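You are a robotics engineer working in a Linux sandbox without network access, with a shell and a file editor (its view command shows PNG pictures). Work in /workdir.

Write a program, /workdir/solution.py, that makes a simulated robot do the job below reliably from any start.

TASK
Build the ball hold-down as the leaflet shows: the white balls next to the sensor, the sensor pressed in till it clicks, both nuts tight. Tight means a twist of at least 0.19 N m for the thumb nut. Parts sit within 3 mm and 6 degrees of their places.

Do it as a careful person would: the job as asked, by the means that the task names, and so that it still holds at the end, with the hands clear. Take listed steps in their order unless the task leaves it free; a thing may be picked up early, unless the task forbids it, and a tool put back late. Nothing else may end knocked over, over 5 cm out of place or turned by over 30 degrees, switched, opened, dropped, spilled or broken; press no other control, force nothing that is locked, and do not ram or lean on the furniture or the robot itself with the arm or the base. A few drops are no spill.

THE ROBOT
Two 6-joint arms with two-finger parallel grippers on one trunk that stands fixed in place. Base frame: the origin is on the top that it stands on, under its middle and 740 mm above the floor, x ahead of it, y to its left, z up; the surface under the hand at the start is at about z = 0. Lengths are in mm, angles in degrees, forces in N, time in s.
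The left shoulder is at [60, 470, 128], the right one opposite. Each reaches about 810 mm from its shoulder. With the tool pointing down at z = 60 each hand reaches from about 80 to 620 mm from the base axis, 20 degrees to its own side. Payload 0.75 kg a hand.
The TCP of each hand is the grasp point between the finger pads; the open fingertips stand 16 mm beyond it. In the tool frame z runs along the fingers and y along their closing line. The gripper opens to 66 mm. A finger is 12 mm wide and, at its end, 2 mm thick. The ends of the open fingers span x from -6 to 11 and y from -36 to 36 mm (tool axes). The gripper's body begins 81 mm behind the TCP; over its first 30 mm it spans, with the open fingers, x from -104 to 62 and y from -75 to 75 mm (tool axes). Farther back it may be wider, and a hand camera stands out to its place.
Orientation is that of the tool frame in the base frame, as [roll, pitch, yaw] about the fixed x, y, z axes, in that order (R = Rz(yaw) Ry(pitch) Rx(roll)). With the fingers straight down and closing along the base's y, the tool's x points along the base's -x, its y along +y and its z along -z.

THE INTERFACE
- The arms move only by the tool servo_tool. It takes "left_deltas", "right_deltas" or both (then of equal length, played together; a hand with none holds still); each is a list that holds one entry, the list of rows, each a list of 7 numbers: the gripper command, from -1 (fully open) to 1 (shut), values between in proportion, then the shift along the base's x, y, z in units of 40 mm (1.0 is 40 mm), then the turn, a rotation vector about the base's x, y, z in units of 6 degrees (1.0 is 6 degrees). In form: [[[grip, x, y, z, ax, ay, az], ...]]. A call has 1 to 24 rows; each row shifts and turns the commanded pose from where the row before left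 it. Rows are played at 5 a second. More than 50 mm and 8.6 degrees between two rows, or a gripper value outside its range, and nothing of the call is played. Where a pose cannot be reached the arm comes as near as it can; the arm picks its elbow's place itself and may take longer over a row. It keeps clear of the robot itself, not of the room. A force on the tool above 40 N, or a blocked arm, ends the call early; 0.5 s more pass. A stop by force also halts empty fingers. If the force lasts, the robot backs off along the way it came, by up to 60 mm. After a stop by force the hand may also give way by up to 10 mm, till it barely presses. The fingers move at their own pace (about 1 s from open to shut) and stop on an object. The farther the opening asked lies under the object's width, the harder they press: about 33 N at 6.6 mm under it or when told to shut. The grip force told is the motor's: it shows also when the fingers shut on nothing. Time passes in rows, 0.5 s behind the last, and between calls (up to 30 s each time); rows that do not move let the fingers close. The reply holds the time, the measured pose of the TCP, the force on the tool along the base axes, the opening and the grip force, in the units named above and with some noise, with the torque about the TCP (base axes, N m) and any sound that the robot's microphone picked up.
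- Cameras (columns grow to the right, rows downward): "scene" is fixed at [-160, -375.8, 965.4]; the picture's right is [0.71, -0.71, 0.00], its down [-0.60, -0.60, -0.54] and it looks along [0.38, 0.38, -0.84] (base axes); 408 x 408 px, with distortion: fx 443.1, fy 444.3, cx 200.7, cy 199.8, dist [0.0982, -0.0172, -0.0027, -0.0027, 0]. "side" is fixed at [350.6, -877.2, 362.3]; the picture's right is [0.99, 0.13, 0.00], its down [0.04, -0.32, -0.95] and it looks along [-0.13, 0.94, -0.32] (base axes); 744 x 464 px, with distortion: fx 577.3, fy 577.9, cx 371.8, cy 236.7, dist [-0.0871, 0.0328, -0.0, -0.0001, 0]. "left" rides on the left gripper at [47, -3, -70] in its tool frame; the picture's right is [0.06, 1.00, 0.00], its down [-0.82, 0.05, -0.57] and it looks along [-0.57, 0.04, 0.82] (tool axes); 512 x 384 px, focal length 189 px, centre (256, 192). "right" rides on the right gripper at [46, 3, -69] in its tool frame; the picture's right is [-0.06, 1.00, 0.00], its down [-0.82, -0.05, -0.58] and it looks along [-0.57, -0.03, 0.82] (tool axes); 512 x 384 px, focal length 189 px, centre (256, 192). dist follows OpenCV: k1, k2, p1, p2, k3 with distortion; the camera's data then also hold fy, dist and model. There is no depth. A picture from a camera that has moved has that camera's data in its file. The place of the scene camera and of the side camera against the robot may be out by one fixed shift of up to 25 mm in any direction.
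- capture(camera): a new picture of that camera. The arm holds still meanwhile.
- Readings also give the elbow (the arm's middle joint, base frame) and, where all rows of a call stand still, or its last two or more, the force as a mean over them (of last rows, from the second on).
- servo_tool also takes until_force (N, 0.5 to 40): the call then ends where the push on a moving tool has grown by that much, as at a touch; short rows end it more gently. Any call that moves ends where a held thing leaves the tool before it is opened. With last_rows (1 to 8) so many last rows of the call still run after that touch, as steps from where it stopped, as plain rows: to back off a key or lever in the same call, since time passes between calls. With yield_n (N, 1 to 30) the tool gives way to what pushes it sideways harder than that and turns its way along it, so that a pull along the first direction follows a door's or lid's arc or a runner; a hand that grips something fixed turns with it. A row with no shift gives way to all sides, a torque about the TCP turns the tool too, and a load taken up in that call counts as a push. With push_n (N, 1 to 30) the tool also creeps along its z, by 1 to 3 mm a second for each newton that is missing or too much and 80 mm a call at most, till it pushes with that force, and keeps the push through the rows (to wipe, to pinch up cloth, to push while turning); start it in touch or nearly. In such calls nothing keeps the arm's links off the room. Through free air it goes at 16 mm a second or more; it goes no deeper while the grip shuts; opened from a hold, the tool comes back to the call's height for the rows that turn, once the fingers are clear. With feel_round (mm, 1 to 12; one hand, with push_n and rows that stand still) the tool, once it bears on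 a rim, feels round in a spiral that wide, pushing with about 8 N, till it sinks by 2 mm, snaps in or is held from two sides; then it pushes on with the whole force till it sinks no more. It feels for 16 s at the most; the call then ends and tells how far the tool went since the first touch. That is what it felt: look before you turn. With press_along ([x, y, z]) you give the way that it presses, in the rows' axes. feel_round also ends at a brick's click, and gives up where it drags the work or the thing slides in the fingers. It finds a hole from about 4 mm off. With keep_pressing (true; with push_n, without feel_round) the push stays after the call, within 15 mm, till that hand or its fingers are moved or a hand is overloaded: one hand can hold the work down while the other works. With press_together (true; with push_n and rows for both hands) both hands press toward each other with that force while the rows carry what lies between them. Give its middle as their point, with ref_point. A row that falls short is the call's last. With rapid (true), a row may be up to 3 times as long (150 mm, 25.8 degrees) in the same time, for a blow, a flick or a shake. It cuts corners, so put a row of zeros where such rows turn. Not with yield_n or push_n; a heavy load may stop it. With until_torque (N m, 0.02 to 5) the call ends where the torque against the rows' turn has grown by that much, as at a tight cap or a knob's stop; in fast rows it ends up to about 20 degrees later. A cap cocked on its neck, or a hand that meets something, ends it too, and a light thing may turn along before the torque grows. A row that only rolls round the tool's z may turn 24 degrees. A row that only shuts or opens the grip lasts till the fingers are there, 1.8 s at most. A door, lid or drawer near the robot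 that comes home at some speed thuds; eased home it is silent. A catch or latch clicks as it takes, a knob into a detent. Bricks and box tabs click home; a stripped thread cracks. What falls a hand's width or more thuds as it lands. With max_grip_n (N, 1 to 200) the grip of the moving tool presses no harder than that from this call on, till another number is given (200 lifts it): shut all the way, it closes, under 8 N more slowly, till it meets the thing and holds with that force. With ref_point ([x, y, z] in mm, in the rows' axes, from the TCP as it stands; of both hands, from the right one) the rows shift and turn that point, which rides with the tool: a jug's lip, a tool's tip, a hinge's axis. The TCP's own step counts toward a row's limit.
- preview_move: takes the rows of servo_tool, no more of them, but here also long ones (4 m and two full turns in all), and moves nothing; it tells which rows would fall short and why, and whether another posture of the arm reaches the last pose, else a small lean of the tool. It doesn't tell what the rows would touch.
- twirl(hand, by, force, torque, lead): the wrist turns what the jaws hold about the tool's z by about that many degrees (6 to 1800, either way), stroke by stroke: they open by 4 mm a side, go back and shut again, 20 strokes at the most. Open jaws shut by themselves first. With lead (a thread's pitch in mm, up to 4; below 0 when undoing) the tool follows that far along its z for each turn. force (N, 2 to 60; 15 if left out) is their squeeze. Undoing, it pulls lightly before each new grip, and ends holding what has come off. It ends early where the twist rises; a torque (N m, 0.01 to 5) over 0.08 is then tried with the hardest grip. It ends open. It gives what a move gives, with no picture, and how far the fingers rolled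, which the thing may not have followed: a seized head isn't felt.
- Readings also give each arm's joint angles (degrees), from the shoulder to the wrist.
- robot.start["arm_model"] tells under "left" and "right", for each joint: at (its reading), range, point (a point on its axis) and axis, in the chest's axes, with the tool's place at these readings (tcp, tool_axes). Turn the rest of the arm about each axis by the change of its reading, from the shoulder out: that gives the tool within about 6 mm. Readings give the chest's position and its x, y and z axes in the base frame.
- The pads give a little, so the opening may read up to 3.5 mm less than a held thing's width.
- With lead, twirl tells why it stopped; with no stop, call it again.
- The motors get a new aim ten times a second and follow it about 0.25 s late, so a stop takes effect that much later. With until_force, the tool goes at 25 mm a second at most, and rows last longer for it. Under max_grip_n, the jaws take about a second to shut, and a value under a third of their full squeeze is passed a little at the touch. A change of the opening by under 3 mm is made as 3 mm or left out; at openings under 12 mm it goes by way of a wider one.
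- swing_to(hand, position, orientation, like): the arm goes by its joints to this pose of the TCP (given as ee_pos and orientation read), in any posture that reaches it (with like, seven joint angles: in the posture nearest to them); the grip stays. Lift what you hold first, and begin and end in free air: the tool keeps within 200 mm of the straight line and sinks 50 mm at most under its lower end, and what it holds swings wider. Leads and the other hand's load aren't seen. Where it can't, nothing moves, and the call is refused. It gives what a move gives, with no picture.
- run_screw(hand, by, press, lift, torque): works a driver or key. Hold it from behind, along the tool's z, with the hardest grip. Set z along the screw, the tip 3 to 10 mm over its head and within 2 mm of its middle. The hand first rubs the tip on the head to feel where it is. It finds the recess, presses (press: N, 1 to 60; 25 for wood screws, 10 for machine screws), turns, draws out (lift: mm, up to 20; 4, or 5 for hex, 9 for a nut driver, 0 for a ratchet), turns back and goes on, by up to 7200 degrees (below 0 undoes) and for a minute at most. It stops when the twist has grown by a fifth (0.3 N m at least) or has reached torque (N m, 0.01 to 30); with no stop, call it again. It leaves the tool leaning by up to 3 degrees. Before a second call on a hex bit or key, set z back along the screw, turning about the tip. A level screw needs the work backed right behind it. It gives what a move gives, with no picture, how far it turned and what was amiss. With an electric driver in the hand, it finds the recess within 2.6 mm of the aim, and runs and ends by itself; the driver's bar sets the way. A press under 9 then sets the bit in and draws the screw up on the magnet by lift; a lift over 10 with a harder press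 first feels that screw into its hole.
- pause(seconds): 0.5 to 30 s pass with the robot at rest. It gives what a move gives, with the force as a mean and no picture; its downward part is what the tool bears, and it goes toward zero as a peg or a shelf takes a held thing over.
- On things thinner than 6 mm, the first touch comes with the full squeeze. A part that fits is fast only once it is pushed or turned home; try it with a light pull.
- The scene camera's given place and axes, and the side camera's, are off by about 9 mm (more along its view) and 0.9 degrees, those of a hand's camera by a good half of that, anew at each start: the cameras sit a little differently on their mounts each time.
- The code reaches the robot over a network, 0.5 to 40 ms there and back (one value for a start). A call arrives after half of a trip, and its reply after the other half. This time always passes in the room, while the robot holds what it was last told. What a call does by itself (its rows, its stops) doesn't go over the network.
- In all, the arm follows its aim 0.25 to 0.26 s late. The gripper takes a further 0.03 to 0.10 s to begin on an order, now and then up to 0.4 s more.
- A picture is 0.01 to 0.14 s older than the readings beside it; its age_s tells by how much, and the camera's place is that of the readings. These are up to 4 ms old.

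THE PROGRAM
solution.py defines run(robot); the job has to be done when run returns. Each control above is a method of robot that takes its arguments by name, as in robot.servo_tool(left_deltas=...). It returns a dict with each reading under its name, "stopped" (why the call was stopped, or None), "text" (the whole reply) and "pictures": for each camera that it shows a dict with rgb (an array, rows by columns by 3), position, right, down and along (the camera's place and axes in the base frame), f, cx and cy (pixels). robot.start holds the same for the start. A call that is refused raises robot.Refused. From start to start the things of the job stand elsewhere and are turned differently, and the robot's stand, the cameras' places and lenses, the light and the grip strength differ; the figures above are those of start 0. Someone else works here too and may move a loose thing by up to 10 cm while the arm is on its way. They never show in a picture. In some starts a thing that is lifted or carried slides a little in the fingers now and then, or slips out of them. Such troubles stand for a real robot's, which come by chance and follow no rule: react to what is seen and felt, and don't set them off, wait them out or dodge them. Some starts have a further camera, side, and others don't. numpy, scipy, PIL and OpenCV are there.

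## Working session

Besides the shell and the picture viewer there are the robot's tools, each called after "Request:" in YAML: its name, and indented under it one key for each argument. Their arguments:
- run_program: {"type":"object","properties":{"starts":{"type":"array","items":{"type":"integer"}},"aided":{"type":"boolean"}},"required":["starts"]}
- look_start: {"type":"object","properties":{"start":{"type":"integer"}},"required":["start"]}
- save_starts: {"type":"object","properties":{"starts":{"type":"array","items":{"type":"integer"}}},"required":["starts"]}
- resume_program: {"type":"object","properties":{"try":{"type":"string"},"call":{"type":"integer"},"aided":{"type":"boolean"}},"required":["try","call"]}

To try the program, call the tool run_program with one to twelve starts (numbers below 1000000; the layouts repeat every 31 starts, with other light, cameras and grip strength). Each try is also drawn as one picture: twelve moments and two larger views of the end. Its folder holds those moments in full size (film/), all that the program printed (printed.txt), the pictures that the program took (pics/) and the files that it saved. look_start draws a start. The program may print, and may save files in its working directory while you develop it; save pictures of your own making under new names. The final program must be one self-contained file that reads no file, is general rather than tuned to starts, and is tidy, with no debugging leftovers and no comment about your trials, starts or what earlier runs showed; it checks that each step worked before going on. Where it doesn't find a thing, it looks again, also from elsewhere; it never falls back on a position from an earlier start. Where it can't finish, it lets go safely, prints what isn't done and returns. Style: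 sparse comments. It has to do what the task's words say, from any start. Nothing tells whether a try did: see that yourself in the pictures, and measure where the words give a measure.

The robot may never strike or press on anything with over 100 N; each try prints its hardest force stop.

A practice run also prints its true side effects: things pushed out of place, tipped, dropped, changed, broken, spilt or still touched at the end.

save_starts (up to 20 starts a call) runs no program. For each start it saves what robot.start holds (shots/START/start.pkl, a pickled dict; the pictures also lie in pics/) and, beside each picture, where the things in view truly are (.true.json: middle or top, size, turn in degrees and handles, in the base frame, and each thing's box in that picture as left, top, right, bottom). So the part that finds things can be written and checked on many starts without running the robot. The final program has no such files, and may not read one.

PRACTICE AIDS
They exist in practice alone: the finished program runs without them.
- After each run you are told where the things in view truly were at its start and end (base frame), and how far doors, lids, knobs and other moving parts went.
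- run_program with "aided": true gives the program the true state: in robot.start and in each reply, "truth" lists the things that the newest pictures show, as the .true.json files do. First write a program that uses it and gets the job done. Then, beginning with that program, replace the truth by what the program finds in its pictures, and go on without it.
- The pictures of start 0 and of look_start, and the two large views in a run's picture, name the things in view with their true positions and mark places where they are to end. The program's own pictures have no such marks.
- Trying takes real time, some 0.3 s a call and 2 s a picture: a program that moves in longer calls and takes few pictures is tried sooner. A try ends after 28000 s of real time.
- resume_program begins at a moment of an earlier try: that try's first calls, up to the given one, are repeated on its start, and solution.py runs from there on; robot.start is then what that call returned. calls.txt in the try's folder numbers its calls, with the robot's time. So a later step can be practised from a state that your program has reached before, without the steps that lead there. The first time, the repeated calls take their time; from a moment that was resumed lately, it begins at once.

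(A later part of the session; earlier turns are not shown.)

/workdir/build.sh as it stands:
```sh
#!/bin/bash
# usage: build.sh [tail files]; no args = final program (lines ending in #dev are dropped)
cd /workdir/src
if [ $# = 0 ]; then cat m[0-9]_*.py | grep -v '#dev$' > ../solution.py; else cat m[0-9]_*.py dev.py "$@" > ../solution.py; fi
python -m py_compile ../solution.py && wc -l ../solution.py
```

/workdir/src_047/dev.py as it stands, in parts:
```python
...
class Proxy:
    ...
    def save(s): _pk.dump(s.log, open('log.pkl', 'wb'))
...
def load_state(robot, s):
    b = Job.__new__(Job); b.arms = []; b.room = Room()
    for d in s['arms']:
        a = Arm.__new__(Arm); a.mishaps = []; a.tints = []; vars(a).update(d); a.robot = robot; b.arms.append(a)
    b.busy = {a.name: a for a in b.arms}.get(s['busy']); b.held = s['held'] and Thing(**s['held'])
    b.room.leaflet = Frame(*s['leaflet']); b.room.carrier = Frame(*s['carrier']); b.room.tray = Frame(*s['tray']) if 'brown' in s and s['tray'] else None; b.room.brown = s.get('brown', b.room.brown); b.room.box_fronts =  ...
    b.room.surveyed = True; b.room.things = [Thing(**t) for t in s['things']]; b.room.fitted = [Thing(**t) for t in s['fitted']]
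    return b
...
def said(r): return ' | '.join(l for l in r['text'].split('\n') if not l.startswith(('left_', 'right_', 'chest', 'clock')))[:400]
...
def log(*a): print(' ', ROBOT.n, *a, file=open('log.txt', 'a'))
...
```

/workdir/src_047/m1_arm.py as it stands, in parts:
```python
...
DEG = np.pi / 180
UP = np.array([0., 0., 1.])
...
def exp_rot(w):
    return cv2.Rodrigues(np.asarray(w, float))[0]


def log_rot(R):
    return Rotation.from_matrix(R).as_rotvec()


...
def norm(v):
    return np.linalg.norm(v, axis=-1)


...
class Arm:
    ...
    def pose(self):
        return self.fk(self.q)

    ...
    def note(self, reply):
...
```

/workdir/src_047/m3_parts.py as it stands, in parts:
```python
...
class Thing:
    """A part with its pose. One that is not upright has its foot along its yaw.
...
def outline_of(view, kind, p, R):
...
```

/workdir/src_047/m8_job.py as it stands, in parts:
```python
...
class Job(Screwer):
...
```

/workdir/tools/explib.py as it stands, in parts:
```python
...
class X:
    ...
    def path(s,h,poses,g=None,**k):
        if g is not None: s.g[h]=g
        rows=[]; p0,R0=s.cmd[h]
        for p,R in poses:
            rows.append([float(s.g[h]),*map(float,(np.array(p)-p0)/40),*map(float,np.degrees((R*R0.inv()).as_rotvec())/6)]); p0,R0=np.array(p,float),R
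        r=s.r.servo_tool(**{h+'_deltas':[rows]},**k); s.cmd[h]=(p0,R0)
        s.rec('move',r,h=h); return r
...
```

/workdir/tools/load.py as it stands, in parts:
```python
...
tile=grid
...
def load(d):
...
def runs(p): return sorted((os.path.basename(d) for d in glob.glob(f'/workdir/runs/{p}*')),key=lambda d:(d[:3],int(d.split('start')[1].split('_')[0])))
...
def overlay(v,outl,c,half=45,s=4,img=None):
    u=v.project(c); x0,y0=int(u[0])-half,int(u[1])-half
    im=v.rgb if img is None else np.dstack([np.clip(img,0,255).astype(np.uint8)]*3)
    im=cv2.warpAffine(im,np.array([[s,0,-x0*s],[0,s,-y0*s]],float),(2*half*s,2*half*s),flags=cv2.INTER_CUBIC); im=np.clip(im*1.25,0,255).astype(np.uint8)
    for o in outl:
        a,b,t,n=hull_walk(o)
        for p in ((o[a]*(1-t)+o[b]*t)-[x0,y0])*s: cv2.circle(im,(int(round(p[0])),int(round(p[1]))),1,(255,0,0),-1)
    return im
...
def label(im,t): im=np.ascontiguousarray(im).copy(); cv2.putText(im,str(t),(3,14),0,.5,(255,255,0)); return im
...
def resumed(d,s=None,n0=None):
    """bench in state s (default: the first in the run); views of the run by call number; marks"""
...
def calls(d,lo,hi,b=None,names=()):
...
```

View /workdir/v/a.png

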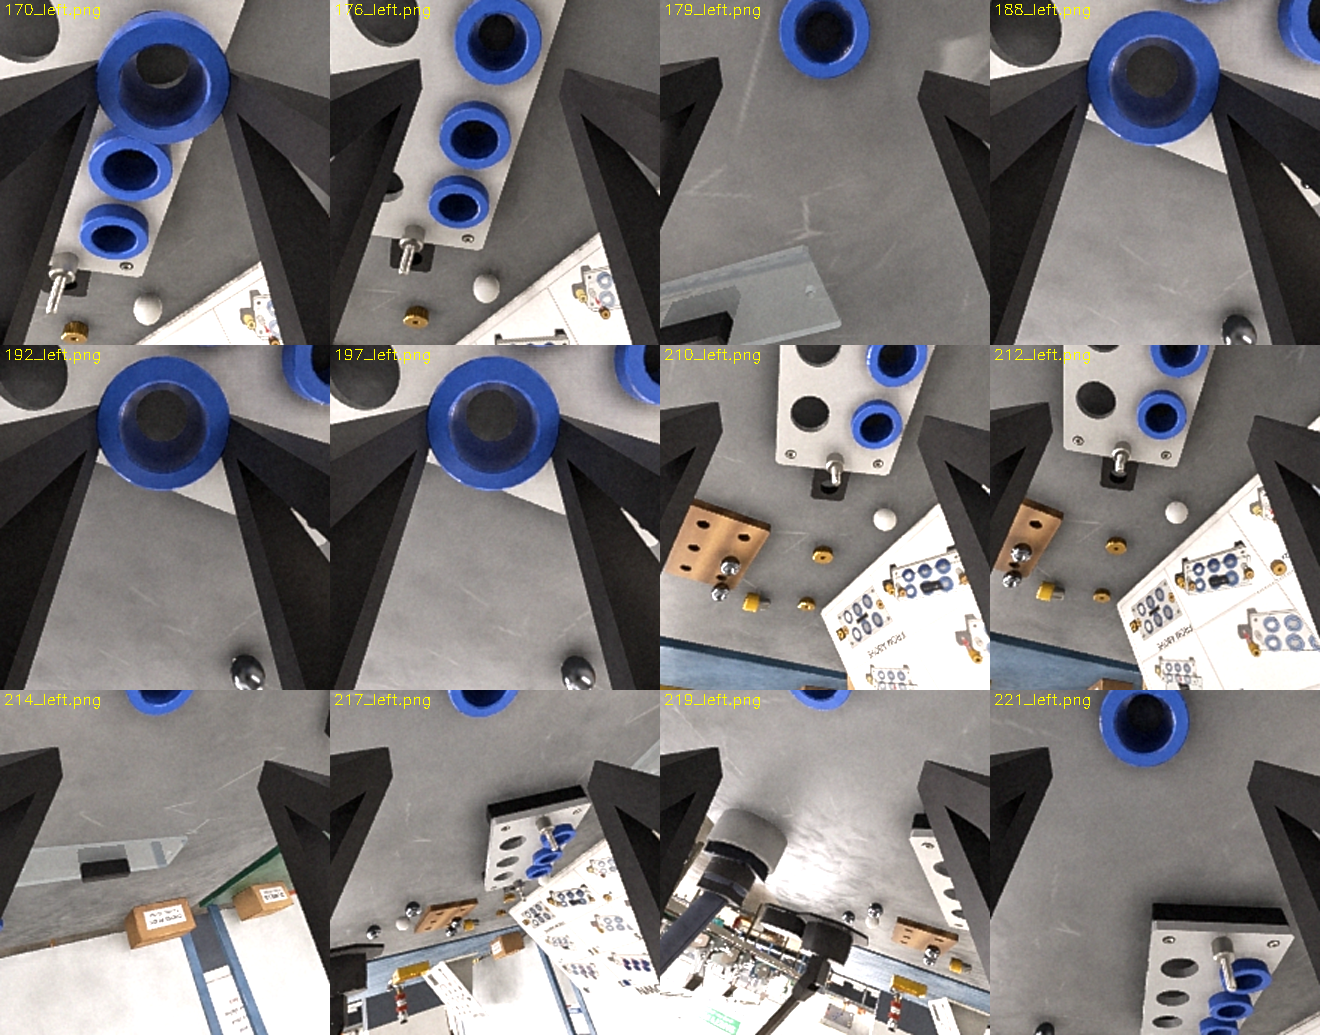

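```bash
cd /workdir; cat src/dev.py | cut -c1-220; cat > src/x9.py <<'E'
_steps = Job.steps
Job.steps = lambda self: _steps(self)[:2]
E
./build.sh x9.py
```

```text
# ================================================================ dev harness
import pickle as _pk, time as _time, traceback as _tb
np.set_printoptions(suppress=True, linewidth=200, precision=1)
def _pack(r):
    r = dict(r); r.pop('text', None) if len(r.get('text', '')) < 0 else None
    r['pictures'] = {k: {**p, 'rgb': cv2.imencode('.png', p['rgb'])[1]} for k, p in (r.get('pictures') or {}).items()}
    return r
class Proxy:
    def __init__(s, robot):
        global mark; mark = s.mark
        s._r = robot; s.start = robot.start; s.Refused = robot.Refused; s.log = [('start', {}, _pack(robot.start))]; s.n = globals().get("CALL0", 0); s.truth = robot.start.get('truth')
    def __getattr__(s, name):
        if name.startswith('_'): raise AttributeError(name)
        def call(**k):
            r = getattr(s._r, name)(**k); s.n += 1; s.log.append((name, k, _pack(r)))
            if r.get('truth'): s.truth = r['truth']
            return r
        return call
    def mark(s, tag, **k): s.log.append(('mark', dict(tag=tag, n=s.n, **k), {}))
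    def save(s): _pk.dump(s.log, open('log.pkl', 'wb'))
def dump_state(b):
    th = lambda t: dict(vars(t)); fr = lambda f: (f.origin, f.yaw)
    return _pk.loads(_pk.dumps(dict(arms=[{k: v for k, v in vars(a).items() if k not in ('robot', 'reply')} for a in b.arms], busy=b.busy and b.busy.name, held=b.held and th(b.held),
        leaflet=fr(b.room.leaflet), carrier=fr(b.room.carrier), tray=b.room.tray and fr(b.room.tray), brown=b.room.brown, boxes=b.room.box_fronts, things=[th(t) for t in b.room.things], fitted=[th(t) for t in b.room.fitt
def load_state(robot, s):
    b = Job.__new__(Job); b.arms = []; b.room = Room()
    for d in s['arms']:
        a = Arm.__new__(Arm); a.mishaps = []; a.tints = []; vars(a).update(d); a.robot = robot; b.arms.append(a)
    b.busy = {a.name: a for a in b.arms}.get(s['busy']); b.held = s['held'] and Thing(**s['held'])
    b.room.leaflet = Frame(*s['leaflet']); b.room.carrier = Frame(*s['carrier']); b.room.tray = Frame(*s['tray']) if 'brown' in s and s['tray'] else None; b.room.brown = s.get('brown', b.room.brown); b.room.box_fronts = 
    b.room.surveyed = True; b.room.things = [Thing(**t) for t in s['things']]; b.room.fitted = [Thing(**t) for t in s['fitted']]
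    return b
def short(r): return {k: (np.round(v, 2).tolist() if not isinstance(v, (str, type(None))) else v) for k, v in r.items() if k not in ('pictures', 'truth', 'text') and not any(w in k for w in ('joint', 'elbow', 'chest', 'e
def said(r): return ' | '.join(l for l in r['text'].split('\n') if not l.startswith(('left_', 'right_', 'chest', 'clock')))[:400]
def tr(robot, *names): print('  truth', [(t['name'], t['centre'], t['yaw'], t['tilt']) for t in robot.truth or [] if any(n in t['name'] for n in names)])
def log(*a): print(' ', ROBOT.n, *a, file=open('log.txt', 'a'))
def truths(name): return ' '.join('[%d %d %d y%d t%d]' % (*t['centre'], t['yaw'], t['tilt']) for t in ROBOT.truth or [] if name in t['name'])
_run = run
def run(robot):
    global ROBOT, Job
    ROBOT = Proxy(robot)
    if 'STATE' in globals():
        job = load_state(ROBOT, STATE); job.sensor_clicked = True; rest = job.steps()[FIRST_STEP:]; job.steps = lambda: rest; Job = lambda robot: job
    try: _run(ROBOT)
    except Exception: _tb.print_exc()
    finally: ROBOT.save()
2267 ../solution.py
```

Request:
run_program:
  starts: [215]

```text
start 215: the program ran to its end; ended at 960 s after 598 calls; force stops 0; side effects: none; picture: runs/049_start215/film.png
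truly, at the start (base frame, mm): ball carrier middle [298.0, 12.0, 31.0], turned -69.0 degrees; ball cup middle [94.0, 75.0, 11.0], turned -105.0 degrees; ball cup middle [117.0, -96.0, 11.0], turned 33.0 degrees; ball cup middle [236.0, 200.0, 11.0], turned -109.0 degrees; ball cup middle [212.0, 424.0, 11.0], turned -54.0 degrees; ball cup middle [540.0, 135.0, 11.0], turned -130.0 degrees; ball cup middle [447.0, 110.0, 11.0], turned -42.0 degrees; steel ball middle [290.0, -270.0, 22.0], turned -90.0 degrees; steel ball middle [178.0, -158.0, 13.0], turned 85.0 degrees; steel ball middle [296.0, -334.0, 25.0], turned 148.0 degrees; steel ball middle [126.0, -256.0, 13.0], turned -11.0 degrees; nylon ball middle [422.0, -111.0, 13.0], turned -97.0 degrees; nylon ball middle [174.0, -232.0, 13.0], turned -177.0 degrees; ball cover middle [390.0, 271.0, 14.0], turned -87.0 degrees; thumb nut middle [394.0, -208.0, 7.0], turned 150.0 degrees; thumb nut middle [433.0, -334.0, 7.0], turned -120.0 degrees
truly, at the end (base frame, mm): ball carrier middle [299.0, 11.0, 31.0], turned -70.0 degrees; ball cup middle [298.0, 89.0, 25.0], turned 167.0 degrees; ball cup middle [336.0, -12.0, 25.0], turned 33.0 degrees; ball cup middle [317.0, 39.0, 25.0], turned -110.0 degrees; ball cup middle [267.0, 19.0, 25.0], turned -34.0 degrees; ball cup middle [540.0, 135.0, 11.0], turned -130.0 degrees; ball cup middle [142.0, 240.0, 11.0], turned 75.0 degrees; steel ball middle [290.0, -270.0, 22.0], turned -90.0 degrees; steel ball middle [178.0, -158.0, 13.0], turned 85.0 degrees; steel ball middle [296.0, -334.0, 25.0], turned 148.0 degrees; steel ball middle [126.0, -256.0, 13.0], turned -11.0 degrees; nylon ball middle [422.0, -111.0, 13.0], turned -97.0 degrees; nylon ball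 middle [174.0, -232.0, 13.0], turned -177.0 degrees; ball cover middle [390.0, 271.0, 14.0], turned -87.0 degrees; thumb nut middle [394.0, -208.0, 7.0], turned 150.0 degrees; thumb nut middle [433.0, -334.0, 7.0], turned -120.0 degrees
the cup does not go in
the cup does not go in
the cup does not go in
the cup does not go in
the cup does not go in
the cup does not go in
the cup does not go in
the cup does not go in
the cup does not go in
the cup does not go in
the cup does not go in
the cup does not go in
gave up on the cup
not done: the cups
```

```bash
cd /workdir/tools; grep -E " in |TROUBLE" ../runs/049_start215/log.txt | cut -c1-150 | head -24; python - <<'E'
from load import *
d='049_start215'
b=resumed(d)
n=[m['n'] for m in b.marks if m['tag']=='trouble'][0]
calls(d,n-14,n+1,b)
for i in range(n-14,n+1):
    nm,k,rep=b.replies[i]
    if nm=='servo_tool' and (rep['stopped'] or 'reach' in rep['text']): print(i,said(rep),rep['left_joint angles'])
E
```

```text
  61 in [ -0.   -0.9 -12. ]
  83 in [ 1.3 -2.4 -0.1]
  88 in [-1.  -4.1 -9.9]
  104 in [ 1.3 -2.3 -1.7]
  108 in [ 2.4 -3.3 -1.3]
  112 in [-1.9 -2.6 -9.9]
  130 in [ -0.1  -0.4 -11. ]
  147 in [-0.5 -4.4 -1.3]
  153 in [ 1.1 -2.3 -2.4]
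  157 in [-0.9 -2.7 -3. ]
  157 TROUBLE the cup does not go in left [245.4  71.2  49.8] 38.2 None
  186 in [ 1.6 -3.2 -1.4]
  191 in [ 0.4 -3.6 -2.4]
  196 in [ 0.1 -3.1 -3. ]
  196 TROUBLE the cup does not go in left [244.5  67.5  48.5] 38.5 None
  225 in [ 0.5 -3.7 -1.1]
  231 in [ 1.  -3.3 -1.9]
  236 in [ 0.5 -3.8 -1.5]
  236 TROUBLE the cup does not go in left [245.4  67.3  51.8] 38.2 None
  282 in [ 2.1 -2.9 -1.4]
  286 in [ 0.3 -3.6 -2.4]
  290 in [-0.3 -3.3 -2.4]
  290 TROUBLE the cup does not go in left [244.4  67.8  51. ] 38.5 None
  318 in [ 0.6 -3.6 -1.5]
143 l 15 tips [244.7  72.5  71.7] tilt 12 F [-0.8, 1.5, 0.4] w 38.5  
144 l 3 tips [246.4  69.1  53.7] tilt 12 F [0.4, 0.4, 0.8] w 38.5  
145 capture left
      tag=hand x=[-7.3   0.33 -2.05  0.   -0.    0.  ] support=0.73
146 l 4 tips [248.6  78.   42.8] tilt 4 F [0.6, -3.0, 0.2] w 38.5  
147 l 18 tips [248.1  74.9  36.4] tilt 11 F [-3.6, 2.6, 15.6] w 38.2  
148 l 4 tips [248.4  77.3  54.5] tilt 12 F [-0.3, 0.0, -1.6] w 38.2  
149 capture left
      tag=hand x=[-0.22 -0.03  0.01 -0.    0.   -0.  ] support=0.77
150 l 4 tips [248.9  79.8  42.4] tilt 2 F [0.3, -3.7, -0.2] w 38.2  
151 l 2 tips [248.7  77.6  42.4] tilt 2 F [-0.4, 1.0, -0.2] w 38.2  
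152 l 2 tips [248.4  79.1  42.4] tilt 2 F [-0.6, 1.2, -0.4] w 38.2  
153 l 18 tips [249.6  76.8  35.8] tilt 12 F [-2.3, 2.2, 16.5] w 38.2  
154 l 4 tips [247.7  76.8  52.5] tilt 12 F [-0.3, -0.1, -1.0] w 38.2  
155 capture left
      tag=hand x=[ 0.1   0.01 -0.41  0.    0.    0.  ] support=0.83
156 l 4 tips [249.2  80.2  40.5] tilt 1 F [0.9, -2.7, -0.9] w 38.2  
157 l 19 tips [247.7  76.9  34.7] tilt 12 F [-2.5, 2.8, 13.7] w 38.2  
      tag=trouble text=the cup does not go in
158 l 5 tips [246.2  76.5  86.6] tilt 11 F [0.5, -0.3, -0.9] w 38.2  
```

```bash
cd /workdir/tools; grep -n "def fit_thing" -B2 -A48 ../src/m3_parts.py | grep -v '#dev$'; sed -n 1,110p ../src/m3_parts.py
```

```text
126-
127-
128:def fit_thing(view, thing, posed, prior, spans, outlines=2):
129-    """The thing as posed(x) fits it to the picture, and that fit."""
130-    nose_first = thing.kind == "sensor" and (view.C - thing.p) @ thing.R[:, 2] < 0
131-    screens = [outside_of(view.project(thing.world(NOSE)))] if nose_first else []
132-    fit = fit_outlines(view, lambda x: outline_of(view, thing.kind, *posed(x)),
133-                       features_of(view, thing.kind)[:outlines], prior, spans, screens)
134-    p, R = posed(fit.x)
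135-    return Thing(thing.kind, p, R, fit.support, seen_from=norm(p - view.C)), fit
136-
137-
138-def fit_standing(view, thing, spans=(6, 4, 2.5, 1.5), height=.01, outlines=2):
139-    return fit_thing(view, thing, lambda x: (thing.p + x[:3], turn(2, x[3]) @ thing.R),
140-                     [6, 6, height, .3], spans, outlines)
141-
142-
143-def peaks(chart, X, least, apart):
144-    top = (chart > least) & (chart == cv2.dilate(chart, np.ones((apart, apart), np.uint8)))
145-    return X[top][np.argsort(-chart[top])]
146-
147-
148-def disc(radius, step):
149-    r = np.arange(-int(radius / step), int(radius / step) + 1) * step
150-    return (np.hypot(r[:, None], r) <= radius).astype(np.uint8)
151-
152-
153-def ends_show(view, sensor):
154-    """Above zero where the picture has the streaky steel nose, or the cap's dark dot, as this lying pose has them."""
155-    out = (view.C - sensor.p) @ sensor.R
156-    angles, depths = lattice(np.arctan2(out[1], out[0]) + np.linspace(-1.1, 1.1, 9), np.arange(-26, -11, 2)).T
157-    nose = sensor.world(np.c_[9 * np.cos(angles), 9 * np.sin(angles), depths])
158-    clear = outside_of(view.project(sensor.world(OUTLINES["sensor"][0])), 1)
159-    nose = nose[view.sees(nose) & (out[2] < 0 or clear(view.project(nose)))]
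160-    signs = [-1.]
161-    if len(nose) > 8:
162-        streaks, yellow = np.log(view.read(view.light, nose) + .1).std(), view.read(view.warm, nose) > .3
163-        signs.append(streaks - 2 * yellow.mean() - .14)
164-    if out[2] > .3 * norm(out):
165-        dot, cap = (np.median(view.read(view.light, sensor.world(ring(radius, 9.8)))) for radius in (3.5, 8.5))
166-        signs.append(.35 - .5 * dot / (cap + .01))
167-    return max(signs)
168-
169-
170-def end_for_end(thing):
171-    return replace(thing, R=turn(2, np.pi) @ thing.R)
172-
173-
174-def collar_shows(view, nut):
175-    """Whether a close picture has the rings of the collar on a nut's upper face."""
176-    shades = [view.read(view.light, nut.world(ring(radius, 7, 32))) for radius in np.arange(5.5, 10.1, .75)]

# ---------------------------------------------------------------- the parts

BALL_RADIUS, ON_TRAY = 12.5, 23.
MIRRORED_RIM = .6
BALLS = ("steel", "white")
NAMES = {"cup": "cup", "steel": "steel ball", "white": "white ball", "sensor": "sensor", "cover": "cover", "nut": "nut"}
WIDTH = {"cup": 39.7, "steel": 25., "white": 25., "nut": 25.7, "sensor": 25.8, "cover": 14.}


def drum(radius, bottom, top):
    return np.vstack([ring(radius, bottom, 48), ring(radius, top, 48)])


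# Outlines in each part's own frame: z up as it is built in, the origin where it is gripped.
OUTLINES = {"cup": [drum(19.85, -5, 5), ring(12.9, 5, 48)],
            "nut": [drum(12.22, -3, 7), ring(3.3, 7, 24)],
            "sensor": [np.vstack([drum(13, -9.5, 8.1), ring(11.3, 9.8, 48)]), ring(5.7, 9.8, 32)],
            "cover": [np.vstack([lattice([-30, 30], [-4.8, 4.8], [-10, 9.8]), lattice([-27.8, 27.8], [-4.8, 4.8], [12]),
                                 lattice([-27.8, 27.8], [-7, 7], [-10, 9.8])]),
                      np.vstack([rectangle(106, 42, -15), rectangle(106, 42, -10)])]}
NOSE = drum(9.5, -28, -10)
HEIGHT = {"cup": 17., "nut": 7., "sensor": 28., "cover": 15., "steel": BALL_RADIUS, "white": BALL_RADIUS}
BULK = {"cup": np.vstack([ring(20, 5, 12), ring(20, -5, 12), ring(15.5, -17, 12)]),
        "nut": np.vstack([ring(13, 7, 8), ring(13, -3, 8), ring(8, -7, 8)]),
        "sensor": np.vstack([ring(13, 10, 8), ring(13, -10, 8), ring(9, -28, 6)]),
        "cover": np.vstack([rectangle(106, 42, -15), rectangle(80, 20, -15), rectangle(50, 1, -15)]),
        **dict.fromkeys(BALLS, lattice(*[[-9, 9]] * 3))}
DRUMS = {"cup": [(19.85, -5, 5), (15.5, -17, -5)], "nut": [(12.8, -3, 7), (8, -7, -3)],
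         "sensor": [(13, -9.5, 9.8), (9.5, -28, -9.5)]}
LYING, INVERTED = np.pi / 2, np.pi


def leaning(yaw, lean):
    return turn(2, yaw) @ turn(1, -lean)


def rest_height(kind, lean):
    if kind not in DRUMS:
        return HEIGHT[kind]
    return max(radius * abs(np.sin(lean)) - end * np.cos(lean) for radius, *ends in DRUMS[kind] for end in ends)


@dataclass(eq=False)
class Thing:
    """A part with its pose. One that is not upright has its foot along its yaw.

    A stray has been measured from two sides; of a doubtful one it is not known which way up it is.
    """
    kind: str
    p: np.ndarray
    R: np.ndarray
    score: float = 0.
    trust: int = 1
    seen_from: float = np.inf
    stray: bool = False
    doubtful: bool = False

    @property
    def lean(self):
        return np.arccos(np.clip(self.R[2, 2], -1, 1))

    @property
    def upright(self):
        return self.R[2, 2] > .9

    @property
    def yaw(self):
        axis = self.R[:, 0] if abs(self.R[2, 2]) > .9 else -self.R[:, 2]
        return np.arctan2(axis[1], axis[0])

    def world(self, local):
        return self.p + np.asarray(local, float) @ self.R.T

    def placed(self, frame):
        return Thing(self.kind, frame.world(self.p), turn(2, frame.yaw) @ self.R)

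    def posts(self):
        if self.kind == "cover":
            return ([(p, 9, p[2] + 12) for p in self.world(lattice([-24, -12, 0, 12, 24], [0], [0]))] +
                    [(p, 23, p[2]) for p in self.world(lattice(np.linspace(-85, 85, 6), [-21, 21], [-11]))])
        if self.kind in BALLS:
            return [(self.p, BALL_RADIUS, self.p[2] + BALL_RADIUS)]
        posts, sine = [], np.sin(self.lean)
        for radius, bottom, top in DRUMS[self.kind][:1 if self.upright else 2]:
            middle, half = self.world([0, 0, (bottom + top) / 2]), (top - bottom) / 2
            posts.append((middle, np.hypot(radius, half * sine), middle[2] + radius * sine + half * abs(self.R[2, 2])))
        return posts


def facing_ring(view, p, radius, count=24):
    across = np.linalg.svd((p - view.C)[None])[2][[1, 2, 0]]
    return p + ring(radius, 0, count) @ across


def outline_of(view, kind, p, R):
    if kind in BALLS:
        radius = BALL_RADIUS - MIRRORED_RIM * (kind == "steel")
        shrink = (radius / norm(p - view.C)) ** 2
        return [view.project(facing_ring(view, p - shrink * (p - view.C), radius * np.sqrt(1 - shrink), 48))]
    outlines = [view.project(p + outline @ R.T) for outline in OUTLINES[kind]]
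    if kind == "sensor" and (view.C - p) @ R[:, 2] < .5 * norm(view.C - p):
        outlines[1][:] = np.nan
    return outlines


def features_of(view, kind):
    """For each of a part's outlines, an image that is higher inside it and the least fall at its edge."""
    if kind == "cup":
        return [(-view.red, .05), (view.red, .05)]
```

```bash
cd /workdir/tools; python - <<'E'
from load import *
d='049_start215'
b=resumed(d)
calls(d,132,146,b)
for m in b.marks:
    if m['tag']=='hand': print(m['n'],np.round(m['x'],2),round(m['support'],2),{k:np.round(v,1) for k,v in m.get('held',{}).items() if k=='p'})
E
```

```text
132 l 5 tips [260.7  14.3  79.8] tilt 12 F [0.7, -0.4, -0.5] w 46.2  
133 capture left
      tag=sits kind=cup off=[-0.25 -0.44 -0.29] support=0.99 exposure=1.0
134 l 24 tips [407.   89.1 104.9] tilt 9 F [2.1, -1.8, -0.2] w 66.0  
135 l 8 tips [443.9 105.3  61.6] tilt 11 F [-0.5, -0.4, 0.7] w 66.0  
136 capture left
      tag=close kind=cup upright=True p=[446.25 105.01  18.31] was=[446.03 104.98  17.  ] support=1.0
      tag=level kind=cup doubts=[0.26 0.94] count=1
137 l 4 tips [447.3 103.4  29. ] tilt 12 F [-0.1, -0.9, -0.3] w 53.0  
138 l 3 tips [447.9 105.   10.4] tilt 12 F [0.1, -1.6, 1.5] w 53.0  
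139 l 2 tips [449.2 103.   14.9] tilt 12 F [-0.7, 0.4, -1.1] w 53.0  
140 l 2 tips [447.5 104.9  12.9] tilt 12 F [2.6, -1.8, -0.9] w 53.0  
141 l 1 tips [447.5 105.1  13.1] tilt 12 F [2.2, -1.8, -0.7] w 38.5  
142 l 4 tips [447.9 104.7  65. ] tilt 12 F [-0.2, 0.5, -0.9] w 38.5  
      tag=fetched kind=cup arm=left place=[-54. -27.   5.]
143 l 15 tips [244.7  72.5  71.7] tilt 12 F [-0.8, 1.5, 0.4] w 38.5  
144 l 3 tips [246.4  69.1  53.7] tilt 12 F [0.4, 0.4, 0.8] w 38.5  
145 capture left
      tag=hand x=[-7.3   0.33 -2.05  0.   -0.    0.  ] support=0.73
146 l 4 tips [248.6  78.   42.8] tilt 4 F [0.6, -3.0, 0.2] w 38.5  
59 [-2.2  -0.76  1.14 -0.   -0.02 -0.  ] 0.92 {'p': array([ 3. ,  0. , 10.8])}
76 [-1.93  0.25  1.11  0.   -0.04 -0.  ] 0.88 {'p': array([ 3.8,  0. , 10.1])}
85 [-0.15  0.08  0.35 -0.    0.05  0.  ] 0.96 {'p': array([ 1.9,  0.2, 11.2])}
102 [-1.62  0.35  1.53  0.   -0.04 -0.  ] 0.85 {'p': array([ 3.1,  0. , 10.9])}
106 [ 0.43 -0.04 -1.02 -0.    0.   -0.  ] 0.86 {'p': array([ 1.5,  0.3, 12.4])}
110 [ 0.18 -0.03 -0.43 -0.   -0.05 -0.  ] 0.85 {'p': array([ 1.9,  0.3, 11.4])}
127 [-0.57  0.47  1.57 -0.    0.   -0.  ] 0.84 {'p': array([ 2. ,  0. , 11.2])}
145 [-7.3   0.33 -2.05  0.   -0.    0.  ] 0.73 {'p': array([ 2.4,  0. , 11.7])}
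149 [-0.22 -0.03  0.01 -0.    0.   -0.  ] 0.77 {'p': array([-4.9,  0.3,  9.6])}
155 [ 0.1   0.01 -0.41  0.    0.    0.  ] 0.83 {'p': array([-5.1,  0.3,  9.6])}
183 [-2.7   0.4   1.   -0.   -0.02 -0.  ] 0.83 {'p': array([3.1, 0. , 9.8])}
188 [-0.1  -0.05 -0.57 -0.    0.02 -0.  ] 0.81 {'p': array([ 0.4,  0.4, 10.7])}
193 [ 0.11  0.   -1.29 -0.01  0.04 -0.  ] 0.84 {'p': array([ 0.3,  0.3, 10.2])}
222 [-3.    0.41  1.61 -0.   -0.02  0.  ] 0.87 {'p': array([ 2.7,  0. , 10.2])}
227 [-0.08  0.01 -0.21 -0.    0.02 -0.  ] 0.86 {'p': array([-0.3,  0.4, 11.8])}
233 [ 0.07 -0.03 -0.75 -0.    0.03 -0.  ] 0.77 {'p': array([-0.4,  0.4, 11.6])}
279 [-2.23  0.38  1.85  0.   -0.02 -0.  ] 0.83 {'p': array([ 2.4,  0. , 10.5])}
284 [-0.04  0.03 -0.38 -0.    0.03 -0.  ] 0.86 {'p': array([ 0.2,  0.4, 12.3])}
288 [ 0.09  0.02 -0.77 -0.01  0.05  0.  ] 0.87 {'p': array([ 0.1,  0.4, 11.9])}
316 [-2.3   0.4   1.4  -0.   -0.02 -0.  ] 0.86 {'p': array([ 2.2,  0. , 10.3])}
320 [ 0.29  0.03 -0.73 -0.01  0.04  0.  ] 0.84 {'p': array([-0.1,  0.4, 11.7])}
325 [-0.01 -0.06 -1.07 -0.01  0.04  0.  ] 0.89 {'p': array([ 0.2,  0.4, 10.9])}
354 [-2.79  0.4   1.19  0.   -0.01  0.  ] 0.87 {'p': array([ 2.9,  0. , 10.3])}
358 [-0.03 -0.   -0.38 -0.    0.02 -0.  ] 0.83 {'p': array([ 0.2,  0.4, 11.5])}
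362 [ 0.12 -0.01 -1.02 -0.    0.03  0.  ] 0.81 {'p': array([ 0.1,  0.4, 11.1])}
390 [-2.42  0.43  1.79  0.   -0.02 -0.  ] 0.84 {'p': array([2. , 0. , 9.3])}
394 [-0.01  0.02 -0.73 -0.    0.02 -0.  ] 0.85 {'p': array([-0.4,  0.4, 11.1])}
399 [-0.02 -0.07 -1.1  -0.01  0.04  0.  ] 0.84 {'p': array([-0.4,  0.4, 10.4])}
427 [-3.67  0.38  0.55 -0.   -0.02 -0.  ] 0.88 {'p': array([ 2.5,  0. , 10.7])}
431 [-0.12 -0.02 -0.72 -0.    0.03 -0.  ] 0.84 {'p': array([-1.2,  0.4, 11.3])}
435 [ 0.07  0.04 -0.95 -0.01  0.03 -0.  ] 0.85 {'p': array([-1.3,  0.4, 10.5])}
463 [-2.41  0.43  1.32  0.   -0.01 -0.  ] 0.87 {'p': array([ 3. ,  0. , 10.7])}
468 [ 0.11  0.01 -0.7  -0.    0.02 -0.  ] 0.84 {'p': array([ 0.6,  0.4, 12. ])}
472 [ 0.06 -0.02 -0.82 -0.01  0.03 -0.  ] 0.82 {'p': array([ 0.7,  0.4, 11.3])}
500 [-2.32  0.4   1.41  0.   -0.02  0.  ] 0.85 {'p': array([2.1, 0. , 8.9])}
505 [-0.   -0.01 -0.66 -0.    0.01  0.  ] 0.87 {'p': array([-0.2,  0.4, 10.3])}
509 [-0.08 -0.03 -1.11 -0.01  0.04  0.  ] 0.82 {'p': array([-0.2,  0.4,  9.6])}
538 [-2.78  0.35  1.68  0.   -0.02 -0.  ] 0.87 {'p': array([2.5, 0. , 9. ])}
542 [-0.13  0.04 -0.67 -0.01  0.02 -0.  ] 0.84 {'p': array([-0.3,  0.3, 10.6])}
546 [-0.01  0.02 -0.71 -0.    0.03  0.  ] 0.8 {'p': array([-0.5,  0.4, 10. ])}
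574 [-2.8   0.38  0.73  0.   -0.02  0.  ] 0.87 {'p': array([ 2.8,  0. , 10.9])}
580 [-0.01  0.04 -0.22 -0.    0.02  0.  ] 0.83 {'p': array([-0. ,  0.4, 11.6])}
584 [-0.02 -0.   -0.64 -0.    0.02 -0.  ] 0.8 {'p': array([-0. ,  0.4, 11.4])}
```

```bash
cd /workdir/tools; sed -n 110,127p ../src/m3_parts.py; grep -n "def fit_outlines" -B45 -A45 ../src/m2_view.py | grep -v '#dev$' | cut -d- -f2- | cut -c1-130; grep -n '"hand"' ../src/m7_handle.py
```

```text
        return [(-view.red, .05), (view.red, .05)]
    if kind == "nut":
        return [(np.minimum(view.warm, .3), .04), (-view.light, .04)]
    if kind == "sensor":
        return [(view.red, .1), (-view.light, .1)]
    if kind == "white":
        return [(view.light, .1)]
    if kind == "steel":
        return [(-cv2.morphologyEx(view.light, cv2.MORPH_OPEN, disc(3.5, 1)) - view.warm, .04)]
    return [(-np.maximum(view.light, .6), .06), (view.light, .03)]


def outside_of(corners, margin=1.5):
    """A test for the pixels that lie clear of the hull of these ones."""
    hull = cv2.convexHull(np.nan_to_num(corners).astype(np.float32))
    return lambda uv: np.array([cv2.pointPolygonTest(hull, tuple(p), True) < -margin for p in uv.tolist()], bool)



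def find_edges(image, uv, normals, span):
    """How far along each normal the image falls most steeply, and by how much."""
    s = np.arange(-span - 1, span + 1.01, .25)
    values = sample(image, uv[:, None] + s[:, None] * normals[:, None], 3)
    fall = values[:, :-4] - values[:, 4:]
    rows, best = np.arange(len(uv)), fall.argmax(1)
    k = np.clip(best, 1, fall.shape[1] - 2)
    a, b, c = fall[rows, k - 1], fall[rows, k], fall[rows, k + 1]
    return s[k + 2] + .25 * np.clip(.5 * (a - c) / (a - 2 * b + c - 1e-9), -1, 1), np.where(best == k, b, 0)


def hull_walk(uv):
    """Evenly spaced places round the hull of some points: two corners, the share of each, the normal."""
    valid = np.flatnonzero(np.isfinite(uv[:, 0]))
    if len(valid) < 3:
        return np.zeros(0, int), np.zeros(0, int), np.zeros((0, 1)), np.zeros((0, 2))
    first = valid[cv2.convexHull(uv[valid].astype(np.float32), returnPoints=False)[:, 0]]
    second = np.roll(first, -1)
    sides = uv[second] - uv[first]
    lengths = norm(sides) + 1e-9
    ends = np.cumsum(lengths)
    marks = np.arange(.5, ends[-1], min(2.5, ends[-1] / 24 + 1e-3))
    k = np.searchsorted(ends, marks)
    normals = sides[k, ::-1] * [1, -1] / lengths[k, None]
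    return first[k], second[k], 1 - ((ends[k] - marks) / lengths[k])[:, None], normals


@dataclass
class Fit:
    x: np.ndarray
    spread: np.ndarray
    matched: np.ndarray
    seen: np.ndarray
    total: np.ndarray

    @property
    def support(self):
        return self.matched.sum() / max(self.seen.sum(), 1)

    @property
    def exposure(self):
        return self.seen.sum() / max(self.total.sum(), 1)


155:def fit_outlines(view, shape, features, prior, spans, screens=()):
    """Fits convex outlines to edges. shape(x) gives each outline's points in the picture, and
    features for each an image that is higher inside it and the least fall that counts as an edge."""
    prior = np.array(prior, float)
    x = np.zeros(len(prior))
    for span in spans:
        outlines = shape(x)
        nudged = [shape(x + 1e-3 * step) for step in np.diag(prior)]
        gaps, slopes, strong, owner, total = [], [], [], [], []
        for i, (corners, (image, least)) in enumerate(zip(outlines, features)):
            a, b, t, n = hull_walk(corners)
            uv = corners[a] * (1 - t) + corners[b] * t
            keep = np.all([view.open_at(uv)] + [clear(uv) for clear in screens], axis=0)
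            total.append(len(uv))
            a, b, t, n, uv = a[keep], b[keep], t[keep], n[keep], uv[keep]
            gap, fall = find_edges(image, uv, n, span)
            gaps.append(gap)
            strong.append(fall > least)
            owner.append(np.full(len(uv), i))
            slopes.append(np.array([((o[i][a] * (1 - t) + o[i][b] * t - uv) * n).sum(1) for o in nudged]).T * 1e3)
        gaps, strong, owner = np.concatenate(gaps), np.concatenate(strong), np.concatenate(owner)
        J, step = np.nan_to_num(np.vstack(slopes)), np.zeros(len(x))
        for scale in np.geomspace(span, max(.3, span / 6), 6):
            w = strong / (1 + ((gaps - J @ step) / scale) ** 2) / max(.3, span / 6) ** 2
            information = J.T * w @ J + np.eye(len(x))
            step = np.linalg.solve(information, J.T @ (w * gaps) - x / prior)
        x = x + step * prior
    matched = strong & (abs(gaps - J @ step) < .54 * span)
    return Fit(x, np.linalg.inv(information) * np.outer(prior, prior), np.bincount(owner, matched, len(total)),
               np.bincount(owner, minlength=len(total)), np.array(total))


def best_match(chart, X, pattern, yaws):
    """The score and frame with which a pattern of weights lies best on a chart."""
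    best = 0., None
    for yaw in yaws:
        score = cv2.filter2D(chart, -1, pattern(yaw), borderType=cv2.BORDER_CONSTANT)
        cell = np.unravel_index(score.argmax(), score.shape)
        if score[cell] > best[0]:
            best = score[cell], Frame(X[cell].copy(), yaw)
    return best


def weights(parts):
    size = int(round(np.sqrt(len(parts[0][0]))))
    return sum(mask * weight / mask.sum() for mask, weight in parts).reshape(size, size).astype(np.float32)
164:        mark("hand", x=fit.x, support=fit.support, held=vars(self.held))  #dev
```

```bash
cd /workdir/tools; cat > h1.py <<'E'
from load import *
def hand_views(d,kind='cup'):
    b=resumed(d); out=[]
    for m in b.marks:
        if m['tag']=='hand' and m['held']['kind']==kind:
            v=b.V[m['n']]; p,R=v.tool; h=Thing(**m['held']); t=Thing(kind,p+R@h.p,R@h.R); x=np.array(m['x'])
            out.append((m,v,t,Thing(kind,t.p+R@x[:3],exp_rot(R@x[3:])@t.R)))
    return b,out
if __name__=='__main__':
    b,H=hand_views('049_start215'); ims=[]
    for m,v,t,f in H:
        if m['n'] in (59,127,145,183):
            for th in (t,f):
                ims.append(label(overlay(v,outline_of(v,'cup',th.p,th.R),t.p,55,3),m['n']))
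    save('a.png',tile(ims,4))
    for a in b.arms: print(a.offset/DEG,a.mount[0]-a.drawn_mount[0],log_rot(a.drawn_mount[1].T@a.mount[1])/DEG)
E
python h1.py
```

```text
[-0.15 -0.81  0.66 -2.01 -0.24  1.83] [-9.92  0.19 -0.41] [ 0.12 -0.17 -0.04]
[-0.27 -0.56  0.83  0.15  0.42  0.31] [-2.48 -2.78 -6.32] [0.5  0.18 0.15]
```

View /workdir/v/a.png

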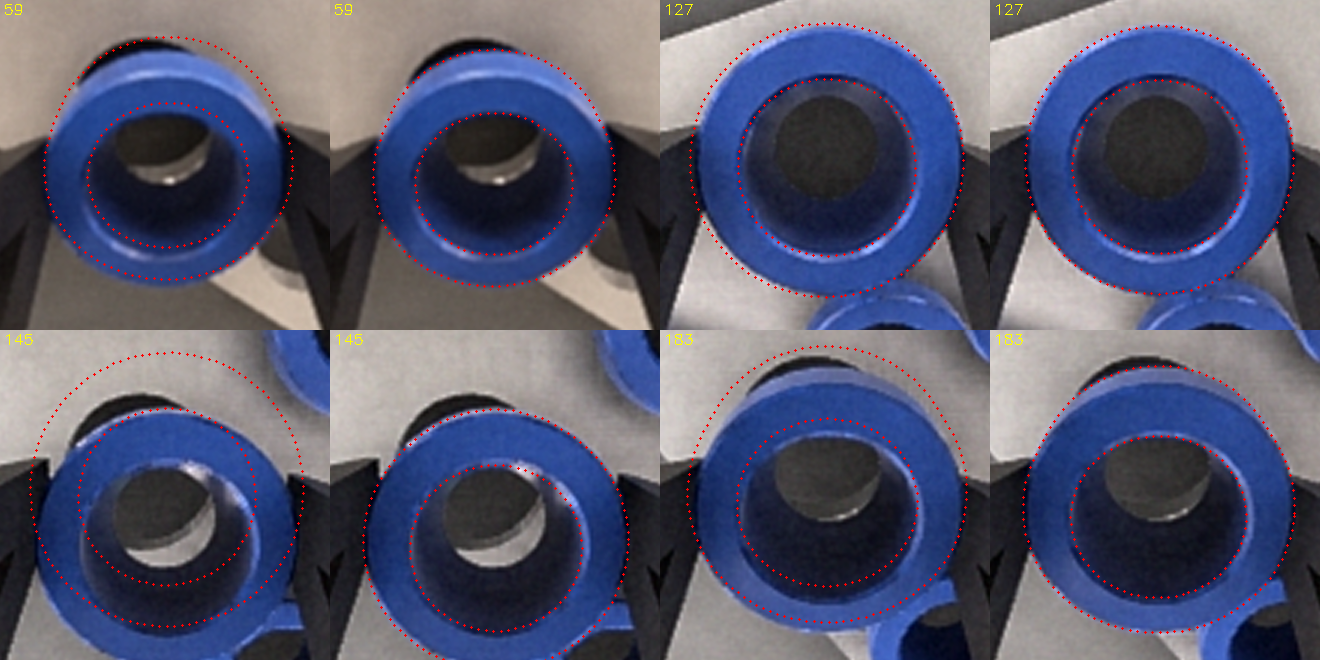

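```bash
cd /workdir/tools; cat > in1.py <<'E'
from load import *
import re
rows=[]
for d in runs('04[3679]')+runs('044')+runs('045'):
    f=f'/workdir/runs/{d}/log.txt'
    if not os.path.exists(f): continue
    ins=[(int(m[1]),np.array(m[2].split(),float)) for l in open(f) for m in [re.match(r'\s*(\d+) in \[(.*)\]',l)] if m]
    if not ins: continue
    L=pickle.load(open(f'/workdir/runs/{d}/log.pkl','rb'))
    S=[k['state'] for n,k,_ in L if n=='mark' and 'state' in k]
    if not S: continue
    b=load_state(None,S[0]); reps=[None]+[(nm,k,rep) for nm,k,rep in L if nm not in('start','mark')]
    for n,off in ins:
        if n>=len(reps) or reps[n][0]!='servo_tool': continue
        nm,k,rep=reps[n]; a=b.arms['right_deltas' in k]; a.note(rep); p,R=a.pose()
        high=np.cross(R[:,1],UP); high/=norm(high); s=np.sign(high@(p-a.shoulder)); high*=s
        out=(p-a.shoulder)*[1,1,0]; r=norm(out); out/=r
        rows.append((d,n,a.name,off@high,off@np.cross(UP,high),off[2],np.sign(high@R[:,0]),high@out,r,np.arccos(-R[2,2])/DEG,(a.mount[0]-a.drawn_mount[0])[0]))
pickle.dump(rows,open('/workdir/v/in.pkl','wb'))
E
python in1.py; python - <<'E'
import pickle,numpy as np,collections
np.set_printoptions(suppress=True,precision=1,linewidth=200)
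R=pickle.load(open('/workdir/v/in.pkl','rb'))
o=[r for r in R if '215' not in r[0]]
A=np.array([r[3:] for r in o]); ok=A[:,2]<-6
print(len(A),ok.mean())
for s in (1,-1):
    for nm,m in (('ok',ok),('fail',~ok)):
        m=m&(A[:,3]==s); print(s,nm,m.sum(),'high',np.percentile(A[m,0],[5,25,50,75,95]),'side',np.percentile(A[m,1],[5,50,95]),'z',np.percentile(A[m,2],[5,50,95]))
by=collections.defaultdict(list)
for r in R: by[r[0],r[2]].append(r)
for k,v in by.items():
    a=np.array([r[3:] for r in v]); g=a[:,2]<-6
    if (~g).sum()>=2: print(k,'fails',(~g).sum(),'of',len(g),'mountx %.1f'%a[0,7],'ok high*sgn',(a[g,0]),a[g,3],'fail',a[~g,0][:5],a[~g,3][:5],a[~g,1][:5])
E
```

```text
300 0.9633333333333334
1 ok 15 high [-1.1 -0.3  0.   0.5  0.7] side [-0.8  0.   0.3] z [-12.9 -11.8 -10.1]
1 fail 1 high [0. 0. 0. 0. 0.] side [-0.1 -0.1 -0.1] z [-4.8 -4.8 -4.8]
-1 ok 274 high [-0.6 -0.2  0.1  0.4  1.1] side [-0.6  0.   0.8] z [-12.9 -11.4  -9.2]
-1 fail 10 high [-0.8 -0.1  1.1  1.6  4.1] side [-3.2  0.6  1.1] z [-4.4 -2.8 -1.2]
('043_start91', 'left') fails 3 of 8 mountx -2.6 ok high*sgn [ 0.1  0.6 -0.6  0.2 -0.5] [-1. -1. -1. -1. -1.] fail [-0.3  1.1  1.7] [-1. -1. -1.] [0.7 1.  0.4]
('046_start149', 'left') fails 3 of 9 mountx -3.4 ok high*sgn [-0.2 -0.2  0.3 -0.3 -1.  -0.1] [-1. -1. -1. -1. -1. -1.] fail [ 1.1  1.1 -1.1] [-1. -1. -1.] [ 1.   1.1 -0.1]
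('049_start215', 'left') fails 39 of 42 mountx -9.9 ok high*sgn [ 3.1  1.3 -0.1] [-1. -1. -1.] fail [2.7 2.6 4.1 4.3 1.8] [-1. -1. -1. -1. -1.] [-0.1 -0.   0.4  1.   1.8]
('045_start133', 'left') fails 2 of 7 mountx -3.7 ok high*sgn [ 0.4 -0.2  0.4 -0.2  0.6] [-1. -1. -1. -1. -1.] fail [ 3.  -0.2] [-1. -1.] [-2.   0.8]
```

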